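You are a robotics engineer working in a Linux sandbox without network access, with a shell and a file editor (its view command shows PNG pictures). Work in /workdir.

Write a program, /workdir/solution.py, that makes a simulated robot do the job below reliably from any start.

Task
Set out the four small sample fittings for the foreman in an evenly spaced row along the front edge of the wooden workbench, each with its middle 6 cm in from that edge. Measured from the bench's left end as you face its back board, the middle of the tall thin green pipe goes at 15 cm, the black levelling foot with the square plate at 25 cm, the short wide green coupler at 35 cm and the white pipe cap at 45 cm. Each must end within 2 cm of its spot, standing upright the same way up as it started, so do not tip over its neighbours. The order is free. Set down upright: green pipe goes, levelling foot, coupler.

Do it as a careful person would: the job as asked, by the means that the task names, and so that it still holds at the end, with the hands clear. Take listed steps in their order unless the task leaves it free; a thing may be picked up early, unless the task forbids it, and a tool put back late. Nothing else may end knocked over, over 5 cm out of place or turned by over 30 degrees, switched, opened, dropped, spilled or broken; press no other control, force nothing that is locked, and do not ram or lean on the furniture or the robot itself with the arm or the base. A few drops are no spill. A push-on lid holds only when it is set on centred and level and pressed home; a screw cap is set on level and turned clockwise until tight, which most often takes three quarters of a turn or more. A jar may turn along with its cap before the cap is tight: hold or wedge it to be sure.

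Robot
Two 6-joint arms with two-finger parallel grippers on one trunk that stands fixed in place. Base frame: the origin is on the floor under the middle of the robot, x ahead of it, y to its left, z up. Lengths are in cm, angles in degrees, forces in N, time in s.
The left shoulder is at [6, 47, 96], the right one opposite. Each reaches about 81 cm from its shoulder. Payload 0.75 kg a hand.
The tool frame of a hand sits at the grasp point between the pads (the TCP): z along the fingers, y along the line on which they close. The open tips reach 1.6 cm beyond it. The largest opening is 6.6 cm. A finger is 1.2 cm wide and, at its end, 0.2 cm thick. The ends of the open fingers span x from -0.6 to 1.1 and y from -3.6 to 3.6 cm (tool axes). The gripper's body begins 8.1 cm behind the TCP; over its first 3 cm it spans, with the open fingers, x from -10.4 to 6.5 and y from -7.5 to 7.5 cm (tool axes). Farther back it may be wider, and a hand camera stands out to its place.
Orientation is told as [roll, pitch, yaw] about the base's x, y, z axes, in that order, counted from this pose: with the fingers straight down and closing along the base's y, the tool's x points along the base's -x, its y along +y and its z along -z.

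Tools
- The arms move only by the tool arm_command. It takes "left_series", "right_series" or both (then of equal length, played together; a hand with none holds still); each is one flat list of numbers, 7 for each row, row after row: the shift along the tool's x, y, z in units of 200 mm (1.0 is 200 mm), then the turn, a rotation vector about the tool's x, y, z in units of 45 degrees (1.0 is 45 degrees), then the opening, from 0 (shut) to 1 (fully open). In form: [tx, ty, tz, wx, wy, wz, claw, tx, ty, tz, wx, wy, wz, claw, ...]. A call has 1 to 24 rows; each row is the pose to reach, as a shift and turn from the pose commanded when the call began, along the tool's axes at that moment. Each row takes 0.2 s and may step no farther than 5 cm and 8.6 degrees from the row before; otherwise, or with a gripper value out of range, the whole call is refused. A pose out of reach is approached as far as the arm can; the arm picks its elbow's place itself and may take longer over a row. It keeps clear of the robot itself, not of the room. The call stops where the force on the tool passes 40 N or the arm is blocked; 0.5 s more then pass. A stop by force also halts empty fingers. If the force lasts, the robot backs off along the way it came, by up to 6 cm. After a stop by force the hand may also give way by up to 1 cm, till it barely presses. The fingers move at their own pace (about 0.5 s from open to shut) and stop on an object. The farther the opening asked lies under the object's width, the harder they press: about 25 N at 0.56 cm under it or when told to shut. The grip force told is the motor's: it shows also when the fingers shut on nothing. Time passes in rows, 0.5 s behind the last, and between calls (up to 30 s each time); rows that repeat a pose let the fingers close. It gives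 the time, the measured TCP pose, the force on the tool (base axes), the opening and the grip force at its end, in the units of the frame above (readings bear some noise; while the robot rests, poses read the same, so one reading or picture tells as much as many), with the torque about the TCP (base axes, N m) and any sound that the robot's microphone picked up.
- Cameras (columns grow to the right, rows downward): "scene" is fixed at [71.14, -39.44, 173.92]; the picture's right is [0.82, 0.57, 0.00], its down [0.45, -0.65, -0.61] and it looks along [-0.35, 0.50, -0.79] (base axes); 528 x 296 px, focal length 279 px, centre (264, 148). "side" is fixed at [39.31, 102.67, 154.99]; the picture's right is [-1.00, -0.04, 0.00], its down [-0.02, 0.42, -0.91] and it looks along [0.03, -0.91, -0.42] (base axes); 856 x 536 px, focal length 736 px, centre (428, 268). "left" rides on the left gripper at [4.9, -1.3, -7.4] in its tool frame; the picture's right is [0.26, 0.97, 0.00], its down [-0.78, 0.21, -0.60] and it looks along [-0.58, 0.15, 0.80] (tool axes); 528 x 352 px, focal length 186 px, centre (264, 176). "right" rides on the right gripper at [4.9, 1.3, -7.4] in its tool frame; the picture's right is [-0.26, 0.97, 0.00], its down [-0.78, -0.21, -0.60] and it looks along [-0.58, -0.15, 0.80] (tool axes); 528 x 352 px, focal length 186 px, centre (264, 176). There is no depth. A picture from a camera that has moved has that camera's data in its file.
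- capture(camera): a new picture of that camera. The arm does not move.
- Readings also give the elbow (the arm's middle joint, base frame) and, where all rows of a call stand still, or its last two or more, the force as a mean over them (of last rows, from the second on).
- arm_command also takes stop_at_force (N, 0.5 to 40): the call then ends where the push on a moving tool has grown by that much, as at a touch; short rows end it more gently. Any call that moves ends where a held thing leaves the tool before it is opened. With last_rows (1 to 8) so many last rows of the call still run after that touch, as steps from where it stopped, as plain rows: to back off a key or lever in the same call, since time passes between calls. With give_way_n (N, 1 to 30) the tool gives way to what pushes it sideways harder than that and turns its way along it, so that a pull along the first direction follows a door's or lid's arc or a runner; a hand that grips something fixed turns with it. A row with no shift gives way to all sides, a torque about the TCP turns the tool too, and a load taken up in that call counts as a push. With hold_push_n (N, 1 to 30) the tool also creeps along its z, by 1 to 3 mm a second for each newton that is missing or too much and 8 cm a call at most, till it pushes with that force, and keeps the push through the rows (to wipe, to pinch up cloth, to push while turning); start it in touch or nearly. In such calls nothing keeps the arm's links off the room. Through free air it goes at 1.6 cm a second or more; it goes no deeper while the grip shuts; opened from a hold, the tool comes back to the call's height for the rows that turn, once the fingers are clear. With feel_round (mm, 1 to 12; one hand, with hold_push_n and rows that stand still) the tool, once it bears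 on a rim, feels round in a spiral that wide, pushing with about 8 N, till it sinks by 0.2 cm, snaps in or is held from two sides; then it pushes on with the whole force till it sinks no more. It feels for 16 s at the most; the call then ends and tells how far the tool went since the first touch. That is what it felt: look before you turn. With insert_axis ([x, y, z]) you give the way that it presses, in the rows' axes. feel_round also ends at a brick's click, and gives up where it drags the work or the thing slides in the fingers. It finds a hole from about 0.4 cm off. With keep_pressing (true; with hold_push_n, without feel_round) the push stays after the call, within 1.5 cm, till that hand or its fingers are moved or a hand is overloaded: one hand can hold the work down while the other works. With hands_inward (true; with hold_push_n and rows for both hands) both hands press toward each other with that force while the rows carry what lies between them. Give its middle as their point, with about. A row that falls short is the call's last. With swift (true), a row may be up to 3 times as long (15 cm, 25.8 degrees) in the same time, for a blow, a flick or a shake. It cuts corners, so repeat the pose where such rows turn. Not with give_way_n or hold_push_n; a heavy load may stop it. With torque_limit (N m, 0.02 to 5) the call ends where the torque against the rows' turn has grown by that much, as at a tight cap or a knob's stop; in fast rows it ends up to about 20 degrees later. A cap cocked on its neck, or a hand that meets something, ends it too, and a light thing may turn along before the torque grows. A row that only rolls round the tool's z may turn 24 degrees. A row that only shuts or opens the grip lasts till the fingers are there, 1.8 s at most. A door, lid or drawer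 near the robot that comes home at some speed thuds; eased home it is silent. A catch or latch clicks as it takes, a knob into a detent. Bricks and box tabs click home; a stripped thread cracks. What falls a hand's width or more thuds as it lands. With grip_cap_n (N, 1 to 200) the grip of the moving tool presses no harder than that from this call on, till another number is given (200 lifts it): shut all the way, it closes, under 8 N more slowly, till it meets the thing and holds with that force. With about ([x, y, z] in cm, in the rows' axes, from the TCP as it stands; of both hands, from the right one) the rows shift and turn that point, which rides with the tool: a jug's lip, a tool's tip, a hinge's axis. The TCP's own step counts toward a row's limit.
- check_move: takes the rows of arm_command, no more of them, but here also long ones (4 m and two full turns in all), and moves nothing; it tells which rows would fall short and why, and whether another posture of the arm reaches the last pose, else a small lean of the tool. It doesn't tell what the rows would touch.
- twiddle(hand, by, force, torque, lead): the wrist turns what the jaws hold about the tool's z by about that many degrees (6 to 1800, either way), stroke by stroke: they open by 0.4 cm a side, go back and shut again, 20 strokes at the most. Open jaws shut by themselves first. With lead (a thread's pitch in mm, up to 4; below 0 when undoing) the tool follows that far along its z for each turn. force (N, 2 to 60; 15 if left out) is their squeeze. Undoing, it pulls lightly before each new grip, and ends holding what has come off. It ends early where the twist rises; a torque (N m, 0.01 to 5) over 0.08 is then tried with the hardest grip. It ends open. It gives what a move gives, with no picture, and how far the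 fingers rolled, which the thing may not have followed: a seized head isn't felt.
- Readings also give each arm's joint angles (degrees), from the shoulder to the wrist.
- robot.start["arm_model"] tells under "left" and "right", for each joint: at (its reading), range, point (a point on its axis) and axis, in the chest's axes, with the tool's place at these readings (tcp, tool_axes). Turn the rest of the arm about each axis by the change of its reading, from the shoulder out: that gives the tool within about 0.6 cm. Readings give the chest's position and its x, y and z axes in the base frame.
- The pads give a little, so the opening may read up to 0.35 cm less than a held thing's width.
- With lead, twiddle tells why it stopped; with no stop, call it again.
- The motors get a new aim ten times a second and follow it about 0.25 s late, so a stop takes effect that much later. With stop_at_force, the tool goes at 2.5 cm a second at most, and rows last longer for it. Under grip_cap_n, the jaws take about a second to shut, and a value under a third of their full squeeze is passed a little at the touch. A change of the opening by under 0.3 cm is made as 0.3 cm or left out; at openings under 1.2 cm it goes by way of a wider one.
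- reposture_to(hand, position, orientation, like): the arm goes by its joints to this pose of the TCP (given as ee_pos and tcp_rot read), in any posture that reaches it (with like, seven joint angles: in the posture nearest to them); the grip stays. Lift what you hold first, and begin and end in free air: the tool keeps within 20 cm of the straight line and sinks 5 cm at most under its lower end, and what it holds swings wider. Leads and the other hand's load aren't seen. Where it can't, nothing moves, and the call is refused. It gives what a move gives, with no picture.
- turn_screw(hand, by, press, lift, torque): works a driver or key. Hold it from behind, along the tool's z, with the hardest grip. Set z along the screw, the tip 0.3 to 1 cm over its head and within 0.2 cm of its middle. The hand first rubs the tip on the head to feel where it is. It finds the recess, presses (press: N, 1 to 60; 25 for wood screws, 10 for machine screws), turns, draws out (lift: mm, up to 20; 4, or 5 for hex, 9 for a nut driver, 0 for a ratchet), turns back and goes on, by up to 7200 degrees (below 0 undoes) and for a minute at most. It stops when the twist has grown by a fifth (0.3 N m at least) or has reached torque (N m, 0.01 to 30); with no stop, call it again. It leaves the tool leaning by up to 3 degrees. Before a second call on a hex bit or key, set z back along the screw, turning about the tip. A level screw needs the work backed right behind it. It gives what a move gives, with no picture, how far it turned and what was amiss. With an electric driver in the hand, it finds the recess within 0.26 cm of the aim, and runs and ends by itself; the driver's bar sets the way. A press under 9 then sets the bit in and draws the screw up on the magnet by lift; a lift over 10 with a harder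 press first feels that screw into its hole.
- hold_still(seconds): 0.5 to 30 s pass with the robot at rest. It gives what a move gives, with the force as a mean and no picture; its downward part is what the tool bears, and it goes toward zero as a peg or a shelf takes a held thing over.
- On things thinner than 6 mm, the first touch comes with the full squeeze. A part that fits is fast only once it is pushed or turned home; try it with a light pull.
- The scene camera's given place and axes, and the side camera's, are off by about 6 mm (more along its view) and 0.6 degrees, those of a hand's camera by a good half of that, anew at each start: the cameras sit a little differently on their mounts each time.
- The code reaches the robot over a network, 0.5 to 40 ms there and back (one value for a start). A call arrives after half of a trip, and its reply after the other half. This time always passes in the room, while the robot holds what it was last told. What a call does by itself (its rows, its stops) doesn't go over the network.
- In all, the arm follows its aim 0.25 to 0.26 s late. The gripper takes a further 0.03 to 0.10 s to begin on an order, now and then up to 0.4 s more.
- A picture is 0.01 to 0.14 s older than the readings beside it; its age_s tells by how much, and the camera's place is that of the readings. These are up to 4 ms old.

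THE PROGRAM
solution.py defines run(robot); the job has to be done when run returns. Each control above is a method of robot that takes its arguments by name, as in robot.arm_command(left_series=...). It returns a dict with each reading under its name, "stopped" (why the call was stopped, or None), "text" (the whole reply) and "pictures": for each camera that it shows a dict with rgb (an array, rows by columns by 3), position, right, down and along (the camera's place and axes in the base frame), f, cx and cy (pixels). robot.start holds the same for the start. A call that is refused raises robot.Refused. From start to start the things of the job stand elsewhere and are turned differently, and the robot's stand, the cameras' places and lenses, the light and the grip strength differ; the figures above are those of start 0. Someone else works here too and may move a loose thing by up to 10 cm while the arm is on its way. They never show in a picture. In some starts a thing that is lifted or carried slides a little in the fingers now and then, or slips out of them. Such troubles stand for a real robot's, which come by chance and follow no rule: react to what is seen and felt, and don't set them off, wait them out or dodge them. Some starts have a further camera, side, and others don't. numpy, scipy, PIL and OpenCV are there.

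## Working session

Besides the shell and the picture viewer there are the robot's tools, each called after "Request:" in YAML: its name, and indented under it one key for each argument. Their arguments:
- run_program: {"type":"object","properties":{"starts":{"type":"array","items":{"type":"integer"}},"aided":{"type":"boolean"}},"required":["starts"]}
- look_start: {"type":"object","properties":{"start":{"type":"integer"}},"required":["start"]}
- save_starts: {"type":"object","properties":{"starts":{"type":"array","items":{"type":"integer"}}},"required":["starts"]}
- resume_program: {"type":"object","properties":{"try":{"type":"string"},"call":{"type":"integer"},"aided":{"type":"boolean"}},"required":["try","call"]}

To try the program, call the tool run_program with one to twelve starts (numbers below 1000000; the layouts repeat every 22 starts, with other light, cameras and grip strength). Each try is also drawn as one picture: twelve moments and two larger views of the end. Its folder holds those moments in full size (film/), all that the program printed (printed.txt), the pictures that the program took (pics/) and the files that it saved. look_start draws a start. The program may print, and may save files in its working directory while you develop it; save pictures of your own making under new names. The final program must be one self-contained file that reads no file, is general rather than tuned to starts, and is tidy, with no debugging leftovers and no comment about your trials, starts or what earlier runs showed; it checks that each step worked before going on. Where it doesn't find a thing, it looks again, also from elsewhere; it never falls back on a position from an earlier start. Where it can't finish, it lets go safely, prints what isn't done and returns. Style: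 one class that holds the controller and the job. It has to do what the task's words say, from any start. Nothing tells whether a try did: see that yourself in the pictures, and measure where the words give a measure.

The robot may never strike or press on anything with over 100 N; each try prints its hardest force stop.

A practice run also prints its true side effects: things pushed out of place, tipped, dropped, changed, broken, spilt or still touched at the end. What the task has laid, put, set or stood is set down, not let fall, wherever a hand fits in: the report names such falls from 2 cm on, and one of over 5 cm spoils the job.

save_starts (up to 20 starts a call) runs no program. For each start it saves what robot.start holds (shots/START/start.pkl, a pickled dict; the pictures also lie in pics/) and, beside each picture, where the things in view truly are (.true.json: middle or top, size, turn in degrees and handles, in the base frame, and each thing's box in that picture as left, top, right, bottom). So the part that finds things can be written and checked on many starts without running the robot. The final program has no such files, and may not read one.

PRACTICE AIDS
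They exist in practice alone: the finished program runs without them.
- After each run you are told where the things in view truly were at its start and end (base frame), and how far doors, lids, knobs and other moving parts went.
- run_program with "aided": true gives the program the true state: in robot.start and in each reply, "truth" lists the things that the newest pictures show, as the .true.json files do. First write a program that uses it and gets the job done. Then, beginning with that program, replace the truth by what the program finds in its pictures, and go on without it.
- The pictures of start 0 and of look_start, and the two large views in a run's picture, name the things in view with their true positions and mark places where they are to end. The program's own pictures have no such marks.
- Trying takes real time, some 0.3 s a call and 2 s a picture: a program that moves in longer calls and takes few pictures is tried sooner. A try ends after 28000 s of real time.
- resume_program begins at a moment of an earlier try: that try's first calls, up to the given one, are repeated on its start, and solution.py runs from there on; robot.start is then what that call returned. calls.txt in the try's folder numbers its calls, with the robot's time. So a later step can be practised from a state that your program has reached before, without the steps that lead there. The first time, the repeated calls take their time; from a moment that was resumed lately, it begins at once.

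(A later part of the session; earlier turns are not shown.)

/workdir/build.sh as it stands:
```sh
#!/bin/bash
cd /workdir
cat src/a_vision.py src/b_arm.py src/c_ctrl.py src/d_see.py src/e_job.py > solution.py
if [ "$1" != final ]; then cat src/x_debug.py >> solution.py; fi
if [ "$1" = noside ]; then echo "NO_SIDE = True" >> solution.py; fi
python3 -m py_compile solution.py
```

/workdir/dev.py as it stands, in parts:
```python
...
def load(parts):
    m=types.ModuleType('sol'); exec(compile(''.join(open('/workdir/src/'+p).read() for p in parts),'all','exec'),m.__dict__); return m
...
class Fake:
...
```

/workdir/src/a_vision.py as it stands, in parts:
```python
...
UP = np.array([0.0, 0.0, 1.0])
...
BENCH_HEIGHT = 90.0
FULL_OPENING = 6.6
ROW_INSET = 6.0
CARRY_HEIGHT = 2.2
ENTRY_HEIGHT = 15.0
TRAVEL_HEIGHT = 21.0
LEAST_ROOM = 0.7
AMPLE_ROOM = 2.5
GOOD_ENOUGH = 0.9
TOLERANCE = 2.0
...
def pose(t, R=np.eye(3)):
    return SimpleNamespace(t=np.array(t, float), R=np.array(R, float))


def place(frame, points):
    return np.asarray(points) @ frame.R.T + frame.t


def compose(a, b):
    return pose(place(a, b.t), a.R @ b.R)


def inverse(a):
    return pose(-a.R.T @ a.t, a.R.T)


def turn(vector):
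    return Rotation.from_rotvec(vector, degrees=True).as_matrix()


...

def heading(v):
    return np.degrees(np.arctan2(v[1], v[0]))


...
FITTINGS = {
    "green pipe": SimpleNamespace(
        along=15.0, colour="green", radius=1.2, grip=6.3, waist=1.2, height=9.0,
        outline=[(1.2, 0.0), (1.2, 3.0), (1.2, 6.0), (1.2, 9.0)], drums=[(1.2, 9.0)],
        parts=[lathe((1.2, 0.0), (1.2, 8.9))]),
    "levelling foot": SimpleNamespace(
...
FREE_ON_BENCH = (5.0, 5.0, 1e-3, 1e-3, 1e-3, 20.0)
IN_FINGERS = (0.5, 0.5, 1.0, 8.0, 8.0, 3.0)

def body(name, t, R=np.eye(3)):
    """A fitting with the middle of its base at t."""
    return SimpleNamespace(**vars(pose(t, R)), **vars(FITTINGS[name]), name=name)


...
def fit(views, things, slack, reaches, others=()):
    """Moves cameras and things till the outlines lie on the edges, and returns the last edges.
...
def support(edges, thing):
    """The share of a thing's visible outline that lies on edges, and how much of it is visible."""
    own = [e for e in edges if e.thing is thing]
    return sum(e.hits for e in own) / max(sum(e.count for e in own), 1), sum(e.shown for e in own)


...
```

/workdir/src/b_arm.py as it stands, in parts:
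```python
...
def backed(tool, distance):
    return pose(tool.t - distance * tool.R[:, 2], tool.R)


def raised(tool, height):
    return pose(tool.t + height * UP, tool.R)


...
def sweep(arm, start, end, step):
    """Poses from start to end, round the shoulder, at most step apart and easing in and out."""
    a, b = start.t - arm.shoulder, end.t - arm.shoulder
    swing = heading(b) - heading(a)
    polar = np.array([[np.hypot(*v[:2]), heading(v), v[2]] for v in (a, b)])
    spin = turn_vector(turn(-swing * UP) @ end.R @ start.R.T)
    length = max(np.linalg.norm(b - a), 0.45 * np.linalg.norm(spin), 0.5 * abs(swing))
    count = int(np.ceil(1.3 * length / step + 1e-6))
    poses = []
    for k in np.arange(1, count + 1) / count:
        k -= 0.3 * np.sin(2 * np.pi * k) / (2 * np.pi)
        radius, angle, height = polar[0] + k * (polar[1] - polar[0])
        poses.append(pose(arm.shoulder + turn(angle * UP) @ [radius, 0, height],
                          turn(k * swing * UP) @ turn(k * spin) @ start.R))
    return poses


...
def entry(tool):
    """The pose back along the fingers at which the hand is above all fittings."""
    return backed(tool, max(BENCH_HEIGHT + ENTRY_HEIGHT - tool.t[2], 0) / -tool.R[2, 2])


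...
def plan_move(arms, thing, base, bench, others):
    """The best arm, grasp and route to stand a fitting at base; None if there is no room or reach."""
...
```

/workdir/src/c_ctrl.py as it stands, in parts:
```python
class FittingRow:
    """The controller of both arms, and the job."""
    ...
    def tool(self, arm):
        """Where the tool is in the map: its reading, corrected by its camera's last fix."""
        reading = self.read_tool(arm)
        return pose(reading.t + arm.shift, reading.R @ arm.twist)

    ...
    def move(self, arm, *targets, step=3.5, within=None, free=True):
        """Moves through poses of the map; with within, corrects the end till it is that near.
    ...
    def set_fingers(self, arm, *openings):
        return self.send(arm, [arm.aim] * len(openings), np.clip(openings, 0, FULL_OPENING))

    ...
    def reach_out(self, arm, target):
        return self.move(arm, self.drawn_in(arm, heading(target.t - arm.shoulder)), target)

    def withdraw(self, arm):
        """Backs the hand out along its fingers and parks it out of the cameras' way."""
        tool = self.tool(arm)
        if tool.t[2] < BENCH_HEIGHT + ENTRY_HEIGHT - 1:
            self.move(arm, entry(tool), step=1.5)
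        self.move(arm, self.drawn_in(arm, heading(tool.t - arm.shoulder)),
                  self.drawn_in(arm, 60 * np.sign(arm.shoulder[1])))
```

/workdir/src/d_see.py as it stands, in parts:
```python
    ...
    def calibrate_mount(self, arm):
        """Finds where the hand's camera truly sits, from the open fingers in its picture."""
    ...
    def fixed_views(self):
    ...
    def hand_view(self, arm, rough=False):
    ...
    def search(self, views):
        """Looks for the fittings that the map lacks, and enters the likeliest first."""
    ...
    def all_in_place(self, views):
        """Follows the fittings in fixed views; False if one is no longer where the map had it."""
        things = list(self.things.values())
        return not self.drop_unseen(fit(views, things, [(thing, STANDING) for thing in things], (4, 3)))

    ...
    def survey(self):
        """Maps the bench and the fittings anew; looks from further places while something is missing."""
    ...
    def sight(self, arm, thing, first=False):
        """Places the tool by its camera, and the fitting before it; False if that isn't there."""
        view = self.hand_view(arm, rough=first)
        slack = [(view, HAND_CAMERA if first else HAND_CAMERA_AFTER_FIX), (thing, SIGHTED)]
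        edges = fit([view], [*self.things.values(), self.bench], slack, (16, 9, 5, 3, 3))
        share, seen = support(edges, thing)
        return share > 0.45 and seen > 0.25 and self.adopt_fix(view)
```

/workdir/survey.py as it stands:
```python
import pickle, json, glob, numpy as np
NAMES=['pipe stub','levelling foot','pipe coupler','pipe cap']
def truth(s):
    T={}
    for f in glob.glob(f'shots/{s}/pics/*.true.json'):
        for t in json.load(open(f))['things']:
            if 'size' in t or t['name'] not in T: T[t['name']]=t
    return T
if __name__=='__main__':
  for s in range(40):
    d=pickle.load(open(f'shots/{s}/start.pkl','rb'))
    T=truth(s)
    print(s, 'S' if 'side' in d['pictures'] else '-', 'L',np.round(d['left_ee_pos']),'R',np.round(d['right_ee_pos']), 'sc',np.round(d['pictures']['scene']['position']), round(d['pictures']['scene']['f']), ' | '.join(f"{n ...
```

```bash
cd /workdir && cat src/e_job.py src/x_debug.py
```

```text
    def refresh(self):
        """Brings the map up to date with the arms parked."""
        views = self.fixed_views()
        self.all_in_place(views)
        if len(self.things) < len(FITTINGS):
            self.search(views)
            if len(self.things) < len(FITTINGS) or not self.all_in_place(views):
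                self.survey()

    # ------------------------------------------------------------ handling

    def approach(self, plan):
        """Brings the open fingers round the fitting, looking on the way; False if things have changed."""
        arm, thing, planned = plan.arm, plan.thing, plan.thing.t.copy()

        def grasp():
            return pose(thing.t + thing.grip * UP, plan.take.R)

        if not (self.reach_out(arm, entry(grasp())) and self.all_in_place(self.fixed_views())
                and self.sight(arm, thing, first=True)):
            return False
        if not (self.move(arm, backed(grasp(), 7.0), step=1.2, within=0.5) and self.sight(arm, thing)
                and self.move(arm, backed(grasp(), 4.0), step=0.8) and self.all_in_place(self.fixed_views())
                and self.sight(arm, thing) and np.linalg.norm(thing.t - planned) < 1.5):
            return False
        for distance, within in ((3.3, 0.2), (1.0, None), (0.0, None)):
            target = backed(grasp(), distance)
            if not self.move(arm, target, step=0.5, within=within) or np.linalg.norm(self.tool(arm).t - target.t) > 1.1:
                return False
        return True

    def holds(self, arm, thing):
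        return abs(self.reading[arm.side + "_grip_width"] - (2 * thing.waist - 0.15)) < 0.5

    def grip(self, arm, thing):
        """Closes the fingers gently; False unless they hold the fitting by its full width."""
        width = 2 * thing.waist
        self.set_fingers(arm, width + 0.6, width + 0.3, width, width - 0.3, width - 1.1, width - 1.1)
        if not self.holds(arm, thing):
            return False
        hold = compose(inverse(self.tool(arm)), thing)
        centre = place(hold, thing.grip * UP) * [1, 0, 1]
        R = turn(turn_vector(Rotation.align_vectors(hold.R[:, 2] * [1, 0, 1], hold.R[:, 2])[0].as_matrix())) @ hold.R
        arm.load = SimpleNamespace(thing=thing, hold=pose(centre - thing.grip * R[:, 2], R))
        return True

    def follow_load(self, arm):
        carried = compose(self.tool(arm), arm.load.hold)
        arm.load.thing.t, arm.load.thing.R = carried.t, carried.R

    def check_load(self, arm):
        """Sees how the fitting now sits in the fingers; False if they have lost it."""
        thing = arm.load.thing
        self.follow_load(arm)
        if not self.holds(arm, thing):
            return False
        view = self.hand_view(arm)
        if support(fit([view], [thing], [(thing, IN_FINGERS)], (20, 12, 6, 3, 3)), thing)[0] > 0.5:
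            arm.load.hold = compose(inverse(self.tool(arm)), thing)
        return True

    def standing_pose(self, arm, base, R):
        """The tool's pose, turned as nearly as can be like R, that stands its load upright at base."""
        R = Rotation.align_vectors(UP, R @ arm.load.hold.R[:, 2])[0].as_matrix() @ R
        return pose(base - R @ arm.load.hold.t, R)

    def carry(self, plan):
        """Takes the load low over the bench to its place; False if it is lost or the arm is stopped."""
        arm, tool = plan.arm, self.tool(plan.arm)
        lifted = raised(tool, plan.stops[0].t[2] - plan.take.t[2])
        if not (self.move(arm, lifted, step=0.6, within=0.6) and self.check_load(arm)):
            return False
        return self.move(arm, *plan.stops[1:], step=1.1) and self.check_load(arm)

    def set_down(self, arm, base, R):
        """Lowers the load in small steps till the bench bears it."""
        target = self.standing_pose(arm, base, R)
        if not self.move(arm, raised(target, 1.2), step=0.6, within=0.3):
            return
        for height in np.arange(0.9, -2.0, -0.3):
            if not self.move(arm, raised(target, height), free=False):
                return
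            if self.tool(arm).t[2] > target.t[2] + height + 0.5:
                self.move(arm, self.tool(arm), free=False)
                return

    def let_go(self, arm):
        """Opens the fingers gradually, and enters their load in the map where they left it."""
        if arm.load is not None:
            thing = arm.load.thing
            self.follow_load(arm)
            thing.t, thing.R = np.r_[thing.t[:2], BENCH_HEIGHT], turn(heading(thing.R[:, 0]) * UP)
            arm.load = None
        width = self.reading[arm.side + "_grip_width"]
        self.set_fingers(arm, width, width + 0.4, width + 0.8, width + 1.6, FULL_OPENING, FULL_OPENING)

    def transfer(self, plan):
        """Moves one fitting and parks the arm, whatever comes of it."""
        arm, thing = plan.arm, plan.thing
        if self.approach(plan):
            self.tries[thing.name] += 1
            if self.grip(arm, thing):
                if self.carry(plan):
                    self.set_down(arm, plan.base, plan.leave.R)
                elif self.holds(arm, thing):
                    self.follow_load(arm)
                    self.set_down(arm, np.r_[thing.t[:2], BENCH_HEIGHT], self.tool(arm).R)
            self.let_go(arm)
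            if self.move(arm, backed(self.tool(arm), 6.0), step=0.6):
                self.sight(arm, thing)
        self.withdraw(arm)

    # ------------------------------------------------------------ the job

    def spot(self, thing):
        return place(self.bench, [ROW_INSET, -thing.along, 0])

    def miss(self, thing):
        return np.linalg.norm(thing.t - self.spot(thing))

    def plan_for(self, thing, base):
        others = [other for other in self.things.values() if other is not thing]
        return plan_move(self.arms, thing, base, self.bench, others)

    def next_plan(self, pending):
        """The easiest move of a fitting to its spot; failing that, one that takes a fitting out of the way."""
        plans = [plan for plan in (self.plan_for(thing, self.spot(thing)) for thing in pending) if plan]
        if plans:
            return min(plans, key=lambda plan: plan.cost + self.tries[plan.thing.name])
        lay_bys = place(self.bench, [[x, -y, 0] for x in (7, 14, 18) for y in range(6, 58, 4)])
        for thing in sorted(pending, key=lambda thing: self.tries[thing.name]):
            taken = [self.spot(other) for other in self.things.values() if other is not thing] + [thing.t]
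            free = [base for base in lay_bys if np.linalg.norm(taken - base, axis=1).min() > 8]
            for base in sorted(free, key=lambda base: np.linalg.norm(base - self.spot(thing)))[:12]:
                plan = self.plan_for(thing, base)
                if plan:
                    return plan
        return None

    def set_out(self):
        """Moves fittings till a fresh survey shows them all on their spots, or nothing more can be done."""
        self.survey()
        fresh = True
        for _ in range(24):
            if not self.bench.seen:
                return
            pending = [thing for thing in self.things.values()
                       if self.miss(thing) > GOOD_ENOUGH + 0.2 * min(self.tries[thing.name], 3)]
            plan = self.next_plan(pending)
            if plan:
                self.transfer(plan)
                self.refresh()
            elif fresh:
                return
            else:
                self.survey()
            fresh = not plan

    def report(self):
        for name in FITTINGS:
            if self.bench is None or not self.bench.seen:
                print(f"Not done: the {name}; the bench's edges were not found.")
            elif name not in self.things:
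                print(f"Not done: the {name} was not found standing on the bench.")
            else:
                miss = self.miss(self.things[name])
                print(f"{'Done' if miss < TOLERANCE else 'Not done'}: the {name} is {miss:.1f} cm from its spot.")

    def run(self):
        try:
            for arm in self.arms:
                self.calibrate_mount(arm)
                self.withdraw(arm)
            self.set_out()
        except self.robot.Refused as refusal:
            print("A call was refused:", refusal)
        self.report()


def run(robot):
    FittingRow(robot).run()


# ======== development only
import pickle, time, traceback
_LOG = []; _F = open('dbg.txt', 'w'); _TN = {'green pipe':'pipe stub','levelling foot':'levelling foot','green coupler':'pipe coupler','pipe cap':'pipe cap'}
np.set_printoptions(precision=2, suppress=True, linewidth=200)
class _Spy:
    def __init__(s, r): s.r = r; s.start = r.start; s.Refused = r.Refused; s.n = 0; s.truth = {}
    def __getattr__(s, name):
        def call(**k):
            out = getattr(s.r, name)(**k); s.n += 1
            for t in out.get('truth') or []: s.truth[t['name']] = t
            _LOG.append((name, k, out))
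            if out.get('stopped'): print(s.n, 'STOP', out['stopped'][:90]); print(s.n, 'STOP', out['text'], file=_F)
            elif name == 'arm_command' and 'sound' in out['text']: print(s.n, 'SOUND', out['text'], file=_F)
            return out
        return call
_MOVES = []
def _wrap(name, show):
    f = getattr(FittingRow, name)
    def g(self, *a, **k):
        r = f(self, *a, **k)
        print(self.robot.n, f"{self.reading['time_s']:.0f}s", name, show(self, r, *a, **k), file=_F, flush=True)
        return r
    setattr(FittingRow, name, g)
def _map(self, *a, **k):
    out = '' if self.bench is None else f'bench {self.bench.t[:2]} {self.bench.seen} '
    for n, t in self.things.items():
        tr = self.robot.truth.get(_TN[n])
        out += f" {n[-4:]} {place(inverse(self.bench), t.t)[:2] if self.bench else t.t}" + (f" e{t.t[:2] - tr['centre'][:2]}" if tr else '')
    return out
def _move(self, r, arm, *t, **k):
    e = self.tool(arm)
    return f"{arm.side[0]} {r} to {t[-1].t} err {e.t - t[-1].t} {np.round(turn_vector(e.R @ t[-1].R.T), 1)} F {self.reading[arm.side + '_wrist_force']} w {self.reading[arm.side + '_grip_width']}"
_send = FittingRow.send
def _send2(self, arm, aims, op):
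    q0 = self.angles(arm); r = _send(self, arm, aims, op); q = self.angles(arm)
    _MOVES.append(dict(side=arm.side, q0=q0, q=q, aim=solve(arm, arm.aim, q), way=arm.way.copy(), sag=arm.bias.copy(), load=arm.load and arm.load.thing.name, tool=self.tool(arm).t, n=self.robot.n, ok=r))
    return r
FittingRow.send = _send2
_support = support; _last = []
def support(edges, thing):
    r = _support(edges, thing); _last.append((getattr(thing, 'name', 'x')[-4:], round(r[0], 2), round(r[1], 2))); del _last[:-4]; return r
_wrap('move', _move); _wrap('survey', _map); _wrap('refresh', _map); _wrap('search', _map)
_wrap('all_in_place', lambda s, r, *a: f'{r} {_last}')
_wrap('sight', lambda s, r, arm, thing, **k: f'{r} {_last[-1]} shift {arm.shift} twist {np.round(turn_vector(arm.twist), 1)} at {thing.t[:2]} true {s.robot.truth.get(_TN[thing.name], {}).get("centre")}')
_wrap('grip', lambda s, r, arm, thing: f"{r} w {s.reading[arm.side + '_grip_width']} f {s.reading[arm.side + '_gripper_force']} hold {arm.load and (arm.load.hold.t, arm.load.hold.R[:, 2])}")
_wrap('check_load', lambda s, r, arm: f"{r} {_last[-1]} w {s.reading[arm.side + '_grip_width']} hold {arm.load.hold.t} {arm.load.hold.R[:, 2]} base {arm.load.thing.t} true {[s.robot.truth.get(_TN[arm.load.thing.name], {}).get(k) for k in ('centre', 'tilt')]}")
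_wrap('approach', lambda s, r, p: str(r))
_wrap('next_plan', lambda s, p, *a: p and f'{p.thing.name} {p.arm.side} tilt {np.degrees(np.arccos(-p.take.R[2, 2])):.0f} cost {p.cost:.1f} stops {[x.t for x in p.stops]}')
def run(robot):
    spy = _Spy(robot); j = FittingRow(spy)
    if globals().get('NO_SIDE'): j.cameras.pop('side', None)
    try: j.run()
    except Exception: traceback.print_exc(); traceback.print_exc(file=_F)
    pickle.dump((robot.start, _LOG, _MOVES), open('log.pkl', 'wb')); _F.close()
```

```bash
cd /workdir && cat thold.py && cat dev.py && cat scan.py && ls runs | tail -30 && grep -h check_load runs/009_start2[01]/dbg.txt | cut -c1-220
```

```text
from dev import *
import glob,re
S=load(['a_vision.py','b_arm.py','c_ctrl.py','d_see.py'])
SIG=eval(sys.argv[1]); R={}; crops=[]
for d in sorted(glob.glob('runs/00[789]*')):
    st,L,M=pickle.load(open(d+'/log.pkl','rb')); F=Fake(st); j=S.FittingRow(F)
    for a in j.arms: j.calibrate_mount(a)
    for l in open(d+'/dbg.txt'):
        w=l.split()
        if w[2]=='next_plan' and w[3]!='None': name=w[3]+' '+w[4]; arm=j.arms[w[5]=='right']
        if w[2]=='grip': x=np.array([float(v) for v in re.findall(r'-?\d+\.\d*',l.split('hold')[1])])
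        if w[2]=='check_load' and 'foot' not in name:
            n=int(w[0]); j.reading=L[n-2][2]; F.pics[arm.side]=L[n-1][2]['pictures'][arm.side]
            v=j.hand_view(arm); v.t,v.R=arm.mount.t,arm.mount.R
            z=x[3:6]/np.linalg.norm(x[3:6]); t=S.body(name,x[:3],S.Rotation.align_vectors(z,[0,0,1])[0].as_matrix())
            g0=S.place(t,t.grip*S.UP); sup=S.support(S.fit([v],[t],[(t,SIG)],(20,12,6,3,3)),t)
            dg=S.place(t,t.grip*S.UP)-g0
            R.setdefault(name,[]).append([dg@np.cross(z,[0,1,0]),dg[1],dg@z,*np.degrees(np.cross(z,t.R[:,2]))[:2],sup[0]])
            if d[-11:] in('009_start15','009_start14','008_start8') or len(crops)<3:
                crops.append(draw(S,v,F.pics[arm.side]['rgb'],[t],k=2)[30:500,300:760])
for k,v in R.items(): print(k,len(v),'\n',np.percentile(v,[0,10,50,90,100],axis=0))
crops=crops[-12:]; cv2.imwrite('v/m1.png',cv2.resize(np.vstack([np.hstack(crops[i:i+4]) for i in(0,4,8)]),None,fx=.7,fy=.7,interpolation=cv2.INTER_AREA))
import pickle, numpy as np, cv2, time, types, sys
np.set_printoptions(precision=2,suppress=True,linewidth=200)
def load(parts):
    m=types.ModuleType('sol'); exec(compile(''.join(open('/workdir/src/'+p).read() for p in parts),'all','exec'),m.__dict__); return m
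TN={'green pipe':'pipe stub','levelling foot':'levelling foot','green coupler':'pipe coupler','pipe cap':'pipe cap'}
CORNER=[(40,30),(35,10),(35,15),(35,15),(30,10),(35,15),(40,20),(35,20),(35,15),(30,15),(35,15),(35,15),(35,25),(35,15),(40,30),(40,30),(35,15),(30,15),(35,15),(30,10),(30,15),(35,10)]
class Fake:
    def __init__(s,start): s.start=start; s.pics=dict(start['pictures'])
    def capture(s,camera): return {'pictures':{camera:s.pics[camera]}}
def draw(S,view,rgb,things,edges=(),k=1):
    im=cv2.resize(rgb[:,:,::-1],None,fx=k,fy=k,interpolation=cv2.INTER_CUBIC)
    c=cv2.resize((view.cover<500).astype('u1'),im.shape[1::-1],interpolation=0)
    cv2.drawContours(im,cv2.findContours(c,cv2.RETR_LIST,cv2.CHAIN_APPROX_NONE)[0],-1,(255,128,0),1)
    for t in things:
        P=S.place(t,S.outline(view,t)[0]); uv,z=S.project(view,P)
        for u in (uv[z>1]+.5)*k: cv2.circle(im,(int(u[0]),int(u[1])),1,(0,0,255),-1)
    return im
import sys, re, glob, pickle, numpy as np
from dev import TN, CORNER
np.set_printoptions(precision=2,suppress=True,linewidth=200)
for d in sorted(sum([glob.glob(f'runs/{a}*') for a in sys.argv[1:]],[]),key=lambda p:(p[:9],int(p.split('start')[1]))):
    try: L=open(d+'/dbg.txt').read().splitlines()
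    except: continue
    n=sum('next_plan' in l and 'None' not in l for l in L); sv=sum(' survey ' in l for l in L)
    print('==',d,'plans',n,'surveys',sv)
    hold=None
    for l in L:
        w=l.split()
        if len(w)<4: continue
        if 'STOP' in l or 'SOUND' in l or (w[2] in('sight','grip','check_load','approach','all_in_place') and w[3]=='False') or (w[2]=='move' and w[4]=='False'): print('  ',l[:200])
        if w[2]=='grip' and w[3]=='True':
            x=[float(v) for v in re.findall(r'-?\d+\.\d*',l.split('hold')[1])]; hold=np.array(x[:6])
        if w[2]=='check_load' and w[3]=='True':
            x=np.array([float(v) for v in re.findall(r'-?\d+\.\d*',l.split('hold')[1])][:6])
            if np.abs(x[:3]-hold[:3]).max()>.4 or np.abs(x[3:]-hold[3:]).max()>.06: print('   SLIDE',hold,l[:200])
            hold=x
003_start19
004_start0
006_start1
006_start13
006_start59
007_start0
007_start1
008_start10
008_start11
008_start2
008_start3
008_start4
008_start5
008_start6
008_start7
008_start8
008_start9
009_start12
009_start14
009_start15
009_start16
009_start17
009_start18
009_start19
009_start20
009_start21
009_start35
34 56s check_load True ('foot', 0.87, 0.77) w 5.17 hold [3.54 0.01 5.75] [-0.51 -0.   -0.86] base [ 47.83 -13.02  91.75] true [None, None]
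36 60s check_load True ('foot', 0.9, 0.76) w 5.17 hold [3.54 0.01 5.73] [-0.51 -0.01 -0.86] base [ 36.39 -10.08  92.17] true [None, None]
68 96s check_load True ('pler', 0.76, 0.61) w 3.16 hold [ 1.46 -0.01  2.52] [-0.51 -0.02 -0.86] base [ 47.24 -38.78  92.03] true [None, None]
71 103s check_load True ('pler', 0.82, 0.61) w 3.16 hold [ 1.48 -0.02  2.51] [-0.53 -0.01 -0.85] base [ 36.36 -20.34  91.88] true [None, None]
104 141s check_load True ('pipe', 0.98, 0.78) w 2.35 hold [ 4.2  -0.02  6.87] [-0.48  0.   -0.88] base [37.52  8.87 90.31] true [None, None]
106 143s check_load True ('pipe', 0.98, 0.78) w 2.33 hold [ 4.21 -0.02  6.88] [-0.49  0.   -0.87] base [36.22  0.31 90.56] true [None, None]
138 182s check_load True (' cap', 0.7, 0.71) w 5.03 hold [ 1.04 -0.05  1.92] [-0.48  0.02 -0.88] base [ 50.72 -23.49  91.84] true [None, None]
140 186s check_load True (' cap', 0.65, 0.71) w 5.03 hold [ 1.05 -0.03  1.91] [-0.48 -0.   -0.88] base [ 36.17 -29.94  92.29] true [None, None]
34 57s check_load True ('foot', 0.93, 0.76) w 5.19 hold [3.58 0.02 5.68] [-0.5  -0.   -0.86] base [ 47.66 -14.92  91.93] true [None, None]
36 59s check_load True ('foot', 0.93, 0.77) w 5.19 hold [3.58 0.02 5.68] [-0.5  -0.   -0.86] base [ 41.02 -15.35  92.2 ] true [None, None]
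68 97s check_load True (' cap', 0.37, 0.74) w 5.03 hold [ 1.38 -0.    2.01] [-0.51  0.   -0.86] base [ 49.26 -26.3   91.97] true [None, None]
70 100s check_load True (' cap', 0.37, 0.74) w 5.03 hold [ 1.38 -0.    2.01] [-0.51  0.   -0.86] base [ 41.28 -35.34  92.22] true [None, None]
102 137s check_load True ('pipe', 0.96, 0.62) w 2.42 hold [3.14 0.02 5.53] [-0.47 -0.   -0.88] base [57.88  7.71 91.65] true [None, None]
105 144s check_load True ('pipe', 0.89, 0.7) w 2.38 hold [3.84 0.03 6.38] [-0.51 -0.   -0.86] base [41.29 -5.28 90.81] true [None, None]
138 183s check_load True ('pler', 0.8, 0.57) w 3.28 hold [1.19 0.02 2.11] [-0.44 -0.02 -0.9 ] base [ 59.52 -39.2   92.36] true [None, None]
141 190s check_load True ('pler', 0.78, 0.57) w 3.24 hold [1.22 0.05 2.11] [-0.43 -0.04 -0.9 ] base [ 41.24 -25.51  92.5 ] true [None, None]
```

```bash
cd /workdir && cat tplan.py && python3 - <<'E'
import re
p='src/a_vision.py'; s=open(p).read()
s=s.replace('radius=1.2, grip=6.3,','radius=1.2, grip=5.6,')
s=s.replace('IN_FINGERS = (0.5, 0.5, 1.0, 8.0, 8.0, 3.0)','IN_FINGERS = (1.0, 0.15, 1.0, 1.0, 5.0, 1.0)')
open(p,'w').write(s)
E
time python3 tplan.py
```

```text
from dev import *
from survey import truth
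S=load(['a_vision.py','b_arm.py','c_ctrl.py','d_see.py','e_job.py'])
rng=np.random.default_rng(0)
jit=len(sys.argv)>1
for rep in range(int(sys.argv[1]) if jit else 1):
  for s in range(22):
    d=pickle.load(open(f'shots/{s}/start.pkl','rb')); T={**truth(s+22),**truth(s)}; C=CORNER[s]
    j=S.FittingRow(Fake(d)); j.bench=S.SimpleNamespace(t=np.array([*C,90.]),R=np.eye(3),seen=True,colour='wood')
    j.things={n:S.body(n,[*T[k]['centre'][:2],90]) for n,k in TN.items()}
    if jit:
        t=list(j.things.values())[rng.integers(4)]
        while True:
            a=rng.uniform(0,6.3); p=t.t+rng.uniform(4,10)*np.array([np.cos(a),np.sin(a),0])
            if 4<p[0]-C[0]<28 and p[1]<C[1]-3 and all(o is t or np.linalg.norm(o.t-p)>o.radius+t.radius+1 for o in j.things.values()): t.t=p; break
    out=f'{s} '; t0=time.time(); worst=0;n=0
    for _ in range(9):
        pend=[t for t in j.things.values() if j.miss(t)>1]
        if not pend: break
        p=j.next_plan(pend); n+=1
        if not p: out+=f' STUCK {[(t.name,t.t[:2]-C) for t in pend]}'; worst=99; break
        az=lambda T:S.heading(T.R[:,2])-S.heading(T.t-p.arm.shoulder)
        out+=f" | {p.thing.name[-4:]} {p.arm.side[0]} t{np.degrees(np.arccos(-p.take.R[2,2])):.0f} y{az(p.take):.0f},{az(p.leave):.0f} c{p.cost:.1f} n{len(p.stops)} h{p.stops[0].t[2]-p.take.t[2]:.0f}"+(' PARK' if np.linalg.norm(p.base-j.spot(p.thing))>.1 else '')
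        p.thing.t=p.base; j.tries[p.thing.name]+=1; worst=max(worst,p.cost)
    if not jit or worst>3 or n>4: print(out,f'{time.time()-t0:.1f}s',flush=True)
0  | pipe l t30 y0,0 c0.0 n2 h2 |  cap r t30 y0,0 c0.2 n2 h2 | foot r t35 y0,0 c0.3 n2 h2 | pler r t25 y-0,0 c1.1 n2 h2 0.2s
1  | pipe l t30 y0,0 c0.0 n2 h2 | foot r t30 y0,0 c0.0 n2 h2 |  cap r t30 y0,0 c0.0 n2 h2 | pler r t25 y0,20 c0.9 n2 h2 0.2s
2  | pipe l t30 y0,-0 c0.0 n2 h2 | foot r t30 y0,0 c0.0 n2 h2 | pler r t30 y0,0 c0.0 n3 h2 |  cap r t30 y0,0 c0.0 n2 h2 0.2s
3  | pipe l t30 y0,-0 c0.0 n2 h2 | foot r t30 y0,0 c0.0 n2 h2 |  cap r t30 y0,0 c0.0 n2 h2 | pler r t25 y-20,10 c1.6 n3 h2 0.2s
4  | pipe l t30 y0,0 c0.0 n2 h2 | foot r t30 y0,-0 c0.0 n2 h2 | pler r t30 y0,0 c0.0 n2 h2 |  cap r t30 y0,0 c0.0 n3 h2 0.1s
5  | foot r t30 y0,0 c0.0 n2 h2 | pipe l t35 y0,0 c0.3 n2 h2 | pler r t30 y10,0 c0.3 n3 h2 |  cap r t30 y0,0 c0.0 n2 h2 0.3s
6  | pipe l t30 y0,0 c0.0 n2 h2 | foot r t30 y0,0 c0.0 n2 h2 | pler r t30 y-0,0 c0.0 n2 h2 |  cap r t30 y-0,0 c0.0 n2 h2 0.1s
7  | pipe l t30 y0,-0 c0.0 n2 h2 | foot r t30 y0,0 c0.0 n2 h2 | pler r t30 y0,0 c0.0 n2 h2 |  cap r t30 y-0,-0 c0.0 n3 h2 0.3s
8  | pipe l t30 y0,0 c0.0 n2 h2 | foot r t30 y0,0 c0.0 n2 h2 |  cap r t30 y-0,-0 c0.0 n2 h2 | pler r t25 y-0,10 c1.1 n2 h2 0.3s
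9  | pipe l t30 y0,0 c0.0 n2 h2 | foot r t30 y0,0 c0.0 n2 h2 | pler r t30 y0,0 c0.0 n3 h2 |  cap r t30 y50,0 c1.3 n3 h2 0.4s
10  | pler r t30 y0,0 c0.0 n2 h2 |  cap r t30 y0,-0 c0.0 n3 h2 | foot l t35 y-0,0 c0.3 n2 h2 | pipe l t40 y-0,0 c0.7 n2 h2 0.6s
11  | pipe l t30 y-0,0 c0.0 n2 h2 | foot r t30 y0,-0 c0.0 n2 h2 | pler r t30 y0,-0 c0.0 n2 h2 |  cap r t30 y10,0 c0.4 n3 h2 0.3s
12  | pipe l t30 y0,0 c0.0 n2 h2 | foot r t30 y0,0 c0.0 n2 h2 |  cap r t30 y-50,-35 c2.5 n3 h2 | pler r t25 y-50,0 c2.6 n3 h2 0.8s
13  | pipe l t30 y0,-0 c0.0 n2 h2 | foot r t30 y0,0 c0.0 n2 h2 |  cap r t30 y0,0 c0.0 n2 h2 | pler r t25 y0,10 c1.1 n2 h2 0.5s
14  | pipe l t30 y0,0 c0.0 n2 h2 | foot r t35 y0,0 c0.3 n2 h2 |  cap r t30 y-0,0 c0.0 n2 h2 | pler r t25 y-0,-0 c1.2 n3 h2 0.3s
15  | pipe l t30 y0,0 c0.0 n2 h2 |  cap r t30 y0,0 c0.0 n2 h2 | foot r t35 y0,0 c0.3 n2 h2 | pler r t25 y0,0 c1.2 n3 h2 0.2s
16  | pipe l t30 y0,0 c0.0 n2 h2 | foot r t30 y0,0 c0.0 n2 h2 |  cap r t30 y0,0 c0.0 n2 h2 | pler r t25 y0,10 c1.1 n2 h2 0.3s
17  | pipe l t30 y0,-0 c0.0 n2 h2 | foot r t30 y0,0 c0.0 n2 h2 | pler r t30 y0,0 c0.0 n2 h2 |  cap r t30 y0,-0 c0.0 n2 h2 0.1s
18  | pipe l t30 y0,0 c0.0 n2 h2 | foot r t30 y0,0 c0.0 n2 h2 | pler r t30 y0,0 c0.0 n2 h2 |  cap r t30 y-0,0 c0.0 n3 h2 0.2s
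19  |  cap r t30 y-0,0 c0.0 n2 h2 | pipe r t30 y-20,0 c0.5 n2 h2 | foot r t30 y0,0 c0.0 n2 h2 | pler r t25 y-0,20 c1.1 n3 h2 0.5s
20  | pipe l t30 y-0,0 c0.0 n2 h2 | foot r t30 y0,0 c0.0 n2 h2 | pler r t30 y0,0 c0.0 n2 h2 |  cap r t30 y0,0 c0.0 n2 h2 0.2s
21  | pipe l t30 y-0,0 c0.0 n2 h2 | foot r t30 y-0,0 c0.0 n2 h2 |  cap r t30 y0,0 c0.0 n2 h2 | pler r t25 y0,20 c0.9 n2 h2 0.3s
real	0m7.009s
user	0m6.951s
sys	0m0.108s
```

```bash
cd /workdir && grep -n "grip=5.6\|IN_FINGERS =" src/a_vision.py && time python3 tplan.py 6 2>&1 | cut -c1-260 | tail -40
```

```text
88:        along=15.0, colour="green", radius=1.2, grip=5.6, waist=1.2, height=9.0,
114:IN_FINGERS = (1.0, 0.15, 1.0, 1.0, 5.0, 1.0)
19  |  cap r t30 y-0,0 c0.0 n2 h2 | pipe r t30 y-20,0 c0.5 n2 h2 | foot r t30 y0,0 c0.0 n2 h2 | pler r t25 y0,20 c3.4 n3 h2 0.5s
9  | pipe l t30 y0,0 c0.0 n2 h2 | foot r t30 y0,0 c0.0 n2 h2 |  cap r t30 y0,-50 c5.4 n2 h2 STUCK [('green coupler', array([  9.1, -49.1]))] 0.7s
18  | pipe l t30 y0,0 c0.0 n2 h2 | foot r t30 y0,0 c0.0 n2 h2 |  cap r t30 y0,-10 c0.4 n2 h2 | pler r t25 y10,10 c5.1 n2 h6 0.7s
19  |  cap r t30 y-0,0 c0.0 n2 h2 | pipe r t30 y-20,0 c0.5 n2 h2 | foot r t30 y0,0 c0.0 n2 h2 | pler r t25 y0,20 c3.3 n3 h2 0.8s
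12  | pipe l t30 y0,0 c0.0 n2 h2 | foot r t30 y0,0 c0.0 n2 h2 | pler r t25 y0,50 c8.4 n2 h6 |  cap r t30 y50,-0 c1.2 n2 h2 0.7s
12  | pipe l t30 y0,0 c0.0 n2 h2 | foot r t30 y0,0 c0.0 n2 h2 | pler r t25 y0,50 c8.4 n2 h6 |  cap r t30 y50,-0 c1.2 n2 h2 0.5s
15  | pipe l t30 y0,0 c0.0 n2 h2 |  cap r t30 y0,0 c0.0 n2 h2 | foot r t35 y0,0 c0.3 n2 h2 | pler r t25 y0,10 c4.3 n2 h6 PARK | pler r t25 y10,0 c1.4 n2 h2 0.9s
real	0m52.687s
user	0m51.014s
sys	0m0.346s
```

```bash
cd /workdir && cp -r src v/src_009 && cat > src/e_job.py <<'E'

    def refresh(self):
        """Brings the map up to date with the arms parked."""
        views = self.fixed_views()
        self.all_in_place(views)
        if len(self.things) < len(FITTINGS):
            self.search(views)
            if len(self.things) < len(FITTINGS) or not self.all_in_place(views):
                self.survey()

    # ------------------------------------------------------------ handling

    def approach(self, plan):
        """Brings the open fingers round the fitting, looking on the way; False if things have changed."""
        arm, thing, planned = plan.arm, plan.thing, plan.thing.t.copy()

        def grasp(distance=0.0):
            return backed(pose(thing.t + thing.grip * UP, plan.take.R), distance)

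        if not (self.reach_out(arm, entry(grasp())) and self.all_in_place(self.fixed_views())
                and self.sight(arm, thing, first=True)):
            return False
        if not (self.move(arm, grasp(7.0), step=1.2, within=0.5) and self.sight(arm, thing)
                and self.move(arm, grasp(4.0), step=0.8) and self.all_in_place(self.fixed_views())
                and self.sight(arm, thing) and np.linalg.norm(thing.t - planned) < 1.5):
            return False
        return all(self.move(arm, grasp(distance), step=0.5, within=within)
                   and np.linalg.norm(self.tool(arm).t - grasp(distance).t) < 1.1
                   for distance, within in ((3.3, 0.2), (1.0, None), (0.0, None)))

    def holds(self, arm, thing):
        return abs(self.reading[arm.side + "_grip_width"] - (2 * thing.waist - 0.15)) < 0.5

    def grip(self, arm, thing):
        """Closes the fingers gently; False unless they hold the fitting by its full width."""
        width = 2 * thing.waist
        self.set_fingers(arm, width + 0.6, width + 0.3, width, width - 0.3, width - 1.1, width - 1.1)
        if not self.holds(arm, thing):
            return False
        # The pads centre the fitting between them and square it to their faces.
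        hold = compose(inverse(self.tool(arm)), thing)
        centre = place(hold, thing.grip * UP) * [1, 0, 1]
        R = swing(hold.R[:, 2], hold.R[:, 2] * [1, 0, 1]) @ hold.R
        arm.load = SimpleNamespace(thing=thing, hold=pose(centre - thing.grip * R[:, 2], R))
        return True

    def follow_load(self, arm):
        carried = compose(self.tool(arm), arm.load.hold)
        arm.load.thing.t, arm.load.thing.R = carried.t, carried.R

    def check_load(self, arm):
        """Sees how the fitting now sits in the fingers; False if they have lost it."""
        thing, hold = arm.load.thing, arm.load.hold
        if not self.holds(arm, thing):
            return False
        view = self.hand_view(arm)
        view.t, view.R = arm.mount.t, arm.mount.R
        best = 0.5
        for slide in (0.0, 1.2, 2.4):
            trial = body(thing.name, place(hold, -slide * UP), hold.R)
            share = support(fit([view], [trial], [(trial, IN_FINGERS)], (20, 12, 6, 3, 3)), trial)[0]
            if share > best:
                best, arm.load.hold = share + 0.05, pose(trial.t, trial.R)
        self.follow_load(arm)
        return True

    def carry(self, plan):
        """Takes the load low over the bench to its place; False if it slips or the arm is stopped."""
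        arm, thing = plan.arm, plan.thing
        lifted = raised(self.tool(arm), plan.stops[0].t[2] - plan.take.t[2])
        if not (self.move(arm, lifted, step=0.6, within=0.6) and self.check_load(arm)):
            return False
        slide = max(inverse(arm.load.hold).t[2] - thing.grip, 0)
        if slide > MOST_SLIDE and self.tries[thing.name] < 3:
            return False
        return self.move(arm, *[raised(stop, slide) for stop in plan.stops[1:]], step=1.1) and self.check_load(arm)

    def set_down(self, arm, base, R):
        """Stands the load upright at base, with the tool turned nearly like R; lowers it till the bench bears it."""
        R = swing(R @ arm.load.hold.R[:, 2], UP) @ R
        target = pose(base - R @ arm.load.hold.t, R)
        if not self.move(arm, raised(target, 1.2), step=0.6, within=0.3):
            return
        for height in np.arange(0.9, -2.5, -0.3):
            if not self.move(arm, raised(target, height), free=False):
                return
            if self.tool(arm).t[2] > target.t[2] + height + 0.5:
                self.move(arm, self.tool(arm), free=False)
                return

    def put_back(self, arm):
        """Stands what the hand still holds right where it is."""
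        if arm.load is not None and self.check_load(arm):
            self.set_down(arm, np.r_[arm.load.thing.t[:2], BENCH_HEIGHT], self.tool(arm).R)

    def let_go(self, arm):
        """Opens the fingers gradually, and enters their load in the map where they left it."""
        if arm.load is not None:
            thing = arm.load.thing
            self.follow_load(arm)
            thing.t, thing.R = np.r_[thing.t[:2], BENCH_HEIGHT], turn(heading(thing.R[:, 0]) * UP)
            arm.load = None
        width = self.reading[arm.side + "_grip_width"]
        self.set_fingers(arm, width, width + 0.4, width + 0.8, width + 1.6, FULL_OPENING, FULL_OPENING)

    def transfer(self, plan):
        """Moves one fitting and parks the arm, whatever comes of it."""
        arm, thing = plan.arm, plan.thing
        if self.approach(plan):
            self.tries[thing.name] += 1
            if self.grip(arm, thing) and self.carry(plan):
                self.set_down(arm, plan.base, plan.leave.R)
            else:
                self.put_back(arm)
            self.let_go(arm)
            if self.move(arm, backed(self.tool(arm), 6.0), step=0.6):
                self.sight(arm, thing)
        self.withdraw(arm)

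    # ------------------------------------------------------------ the job

    def spot(self, thing):
        return place(self.bench, [ROW_INSET, -thing.along, 0])

    def miss(self, thing):
        return np.linalg.norm(thing.t - self.spot(thing))

    def plan_for(self, thing, base):
        others = [other for other in self.things.values() if other is not thing]
        return plan_move(self.arms, thing, base, self.bench, others)

    def plan_to_spot(self, things):
        plans = [plan for plan in (self.plan_for(thing, self.spot(thing)) for thing in things) if plan]
        return min(plans, key=lambda plan: plan.cost + self.tries[plan.thing.name], default=None)

    def plan_to_lay_by(self, things):
        lay_bys = place(self.bench, [[x, -y, 0] for x in (7, 14, 18) for y in range(6, 58, 4)])
        for thing in sorted(things, key=lambda thing: self.tries[thing.name]):
            taken = [self.spot(other) for other in self.things.values() if other is not thing] + [thing.t]
            free = [base for base in lay_bys if np.linalg.norm(taken - base, axis=1).min() > 8]
            for base in sorted(free, key=lambda base: np.linalg.norm(base - self.spot(thing)))[:12]:
                plan = self.plan_for(thing, base)
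                if plan:
                    return plan
        return None

    def next_plan(self, pending):
        """The easiest move to a spot that hems in no other fitting; failing that, one that makes room."""
        roomy = [thing for thing in pending
                 if all(np.linalg.norm(other.t - self.spot(thing)) > other.radius + thing.radius + AMPLE_ROOM
                        for other in pending if other is not thing)]
        return (self.plan_to_spot(roomy)
                or self.plan_to_lay_by([thing for thing in pending if self.tries[thing.name] < 4])
                or self.plan_to_spot(pending))

    def set_out(self):
        """Moves fittings till a fresh survey shows them all on their spots, or nothing more can be done."""
        self.survey()
        fresh = True
        for _ in range(24):
            if not self.bench.seen:
                return
            pending = [thing for thing in self.things.values()
                       if self.miss(thing) > GOOD_ENOUGH + 0.2 * min(self.tries[thing.name], 3)]
            plan = self.next_plan(pending)
            if plan:
                self.transfer(plan)
                self.refresh()
            elif fresh:
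                return
            else:
                self.survey()
            fresh = not plan

    def clear_hands(self):
        for arm in self.arms:
            self.put_back(arm)
            if arm.opening < FULL_OPENING:
                self.let_go(arm)
            self.withdraw(arm)

    def report(self):
        for name in FITTINGS:
            if self.bench is None or not self.bench.seen:
                print(f"Not done: the {name}; the bench's edges were not found.")
            elif name not in self.things:
                print(f"Not done: the {name} was not found standing on the bench.")
            else:
                miss = self.miss(self.things[name])
                print(f"{'Done' if miss < TOLERANCE else 'Not done'}: the {name} is {miss:.1f} cm from its spot.")

    def run(self):
        """Does the job; after a refused call or a failed fit it clears the hands and begins anew."""
        for arm in self.arms:
            self.calibrate_mount(arm)
        for step in (self.set_out, self.set_out, self.report):
            pass


def run(robot):
    FittingRow(robot).run()
E
python3 - <<'E'
p='/workdir/src/e_job.py'; s=open(p).read()
old=s[s.index('    def run(self):'):s.index('\n\ndef run(robot)')]
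new='''    def attempt(self, *steps):
        """Runs the steps in turn; False if a refused call or a failed fit cut them short."""
        try:
            for step in steps:
                step()
        except (self.robot.Refused, ValueError, cv2.error) as error:
            print("Interrupted:", error)
            return False
        return True

    def run(self):
        for arm in self.arms:
            self.calibrate_mount(arm)
        if not any(self.attempt(self.clear_hands, self.set_out) for _ in range(3)):
            self.attempt(self.clear_hands)
        self.report()
'''
open(p,'w').write(s.replace(old,new))
p='/workdir/src/a_vision.py'; s=open(p).read()
s=s.replace('''def heading(v):''','''def swing(a, b):
    """The least turn that takes the direction a to b."""
    axis = np.cross(a, b)
    size = np.linalg.norm(axis)
    return turn(axis / max(size, 1e-12) * np.degrees(np.arctan2(size, a @ b)))


def heading(v):''')
s=s.replace('CARRY_HEIGHT = 2.2\n','CARRY_HEIGHT = 2.2\nMOST_SLIDE = 1.0\n')
open(p,'w').write(s)
p='/workdir/src/b_arm.py'; s=open(p).read()
s=s.replace('''    swing = heading(b) - heading(a)''','''    arc = heading(b) - heading(a)''').replace('turn(-swing * UP)','turn(-arc * UP)').replace('abs(swing)','abs(arc)').replace('k * swing * UP','k * arc * UP')
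open(p,'w').write(s)
E
grep -n "swing" src/*.py; ./build.sh && time python3 tplan.py 6 2>&1 | cut -c1-260 | tail -40
```

```text
src/a_vision.py:61:def swing(a, b):
src/c_ctrl.py:103:        """The pose close to the shoulder in which the arm swings round."""
src/e_job.py:43:        R = swing(hold.R[:, 2], hold.R[:, 2] * [1, 0, 1]) @ hold.R
src/e_job.py:80:        R = swing(R @ arm.load.hold.R[:, 2], UP) @ R
19  |  cap r t30 y-0,0 c0.0 n2 h2 | pipe r t30 y-20,0 c0.5 n2 h2 | foot r t30 y0,0 c0.0 n2 h2 | pler r t25 y0,20 c3.4 n3 h2 0.2s
9  | pipe l t30 y0,0 c0.0 n2 h2 | foot r t30 y0,0 c0.0 n2 h2 | pler r t25 y0,0 c1.0 n2 h2 PARK |  cap r t30 y0,0 c0.0 n2 h2 | pler r t25 y0,10 c0.7 n3 h2 0.2s
12  | pipe l t30 y0,0 c0.0 n2 h2 | foot r t30 y-0,0 c0.0 n3 h2 | pler r t25 y35,50 c9.2 n2 h6 |  cap r t30 y50,-0 c1.2 n2 h2 0.6s
18  | pipe l t30 y0,0 c0.0 n2 h2 | foot r t30 y0,0 c0.0 n2 h2 |  cap r t30 y0,-10 c0.4 n2 h2 | pler r t25 y10,10 c5.1 n2 h6 0.7s
19  |  cap r t30 y-0,0 c0.0 n2 h2 | pipe r t30 y-20,0 c0.5 n2 h2 | foot r t30 y0,0 c0.0 n2 h2 | pler r t25 y0,20 c3.3 n3 h2 0.2s
12  | pipe l t30 y0,0 c0.0 n2 h2 | foot r t30 y0,0 c0.0 n2 h2 | pler r t25 y0,50 c8.4 n2 h6 |  cap r t30 y50,-0 c1.2 n2 h2 0.6s
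12  | pipe l t30 y0,0 c0.0 n2 h2 | foot r t30 y0,0 c0.0 n2 h2 | pler r t25 y0,50 c8.4 n2 h6 |  cap r t30 y50,-0 c1.2 n2 h2 0.5s
12  | pipe l t30 y0,0 c0.0 n2 h2 | foot r t30 y0,0 c0.0 n2 h2 | pler r t25 y35,50 c9.2 n2 h6 |  cap r t30 y50,-0 c1.2 n2 h2 0.6s
15  | pipe l t30 y0,0 c0.0 n2 h2 |  cap r t30 y0,0 c0.0 n2 h2 | foot r t35 y0,0 c0.3 n2 h2 | pler r t25 y0,10 c4.3 n2 h6 PARK | pler r t25 y10,0 c1.4 n2 h2 1.3s
12  | pipe l t30 y0,0 c0.0 n2 h2 | foot r t30 y0,0 c0.0 n2 h2 | pler r t25 y35,50 c9.2 n2 h6 |  cap r t30 y50,-0 c1.2 n2 h2 0.6s
real	0m44.137s
user	0m43.398s
sys	0m0.213s
```

```bash
cd /workdir && cat > thold2.py <<'E'
from dev import *
import glob,re
S=load(['a_vision.py','b_arm.py','c_ctrl.py','d_see.py','e_job.py'])
if len(sys.argv)>2: S.IN_FINGERS=eval(sys.argv[2])
R={}
for d in sorted(glob.glob('runs/'+sys.argv[1]+'*')):
    st,L,M=pickle.load(open(d+'/log.pkl','rb')); F=Fake(st); j=S.FittingRow(F)
    for a in j.arms: j.calibrate_mount(a)
    for l in open(d+'/dbg.txt'):
        w=l.split()
        if w[2]=='next_plan' and w[3]!='None': name=w[3]+' '+w[4]; arm=j.arms[w[5]=='right']
        if w[2]=='grip': x=np.array([float(v) for v in re.findall(r'-?\d+\.\d*',l.split('hold')[1])])
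        if w[2]=='check_load' and 'foot' not in name:
            n=int(w[0]); j.reading=L[n-2][2]; F.pics[arm.side]=L[n-1][2]['pictures'][arm.side]
            z=x[3:6]/np.linalg.norm(x[3:6]); h=S.pose(x[:3],S.swing(S.UP,z)); t=S.body(name,[0,0,0])
            arm.load=S.SimpleNamespace(thing=t,hold=h); j.check_load(arm); h2=arm.load.hold
            dg=S.place(h2,t.grip*S.UP)-S.place(h,t.grip*S.UP)
            row=[dg@np.cross(z,[0,1,0]),dg[1],dg@z,*np.degrees(np.cross(z,h2.R[:,2]))[:2],h2 is h]
            R.setdefault(name,[]).append(row)
            if abs(row[2])>.5: print(d,name,np.array(row))
for k,v in R.items(): print(k,len(v),'\n',np.percentile(v,[0,10,50,90,100],axis=0))
E
time python3 thold2.py '00[789]'
```

```text
runs/009_start20 green pipe [ 0.14  0.   -1.83  0.14 -1.05  0.  ]
runs/009_start20 green pipe [ 0.13  0.   -1.82  0.18 -0.93  0.  ]
runs/009_start21 green pipe [-0.05  0.01 -1.18 -0.16  0.42  0.  ]
green pipe 44 
 [[-0.36 -0.07 -1.83 -0.72 -4.41  0.  ]
 [-0.05 -0.02 -0.19 -0.52 -3.79  0.  ]
 [ 0.05  0.01  0.02 -0.13 -1.13  0.  ]
 [ 0.16  0.03  0.13  0.08 -0.04  0.  ]
 [ 0.27  0.07  0.3   0.26  1.19  0.  ]]
pipe cap 44 
 [[-0.17 -0.07 -0.21 -0.28 -3.48  0.  ]
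 [-0.12 -0.06 -0.09 -0.12 -1.84  0.  ]
 [-0.04 -0.03  0.   -0.   -1.04  0.  ]
 [ 0.04  0.    0.05  0.14 -0.    0.  ]
 [ 0.24  0.03  0.1   0.29  1.24  1.  ]]
green coupler 46 
 [[-0.29 -0.1  -0.34 -0.24 -1.81  0.  ]
 [-0.23 -0.08 -0.27 -0.18 -0.8   0.  ]
 [-0.09 -0.04 -0.16 -0.1   1.21  0.  ]
 [ 0.11  0.    0.29  0.02  2.02  0.  ]
 [ 0.29  0.03  0.34  0.11  2.6   0.  ]]
real	0m6.092s
user	0m4.833s
sys	0m0.996s
```

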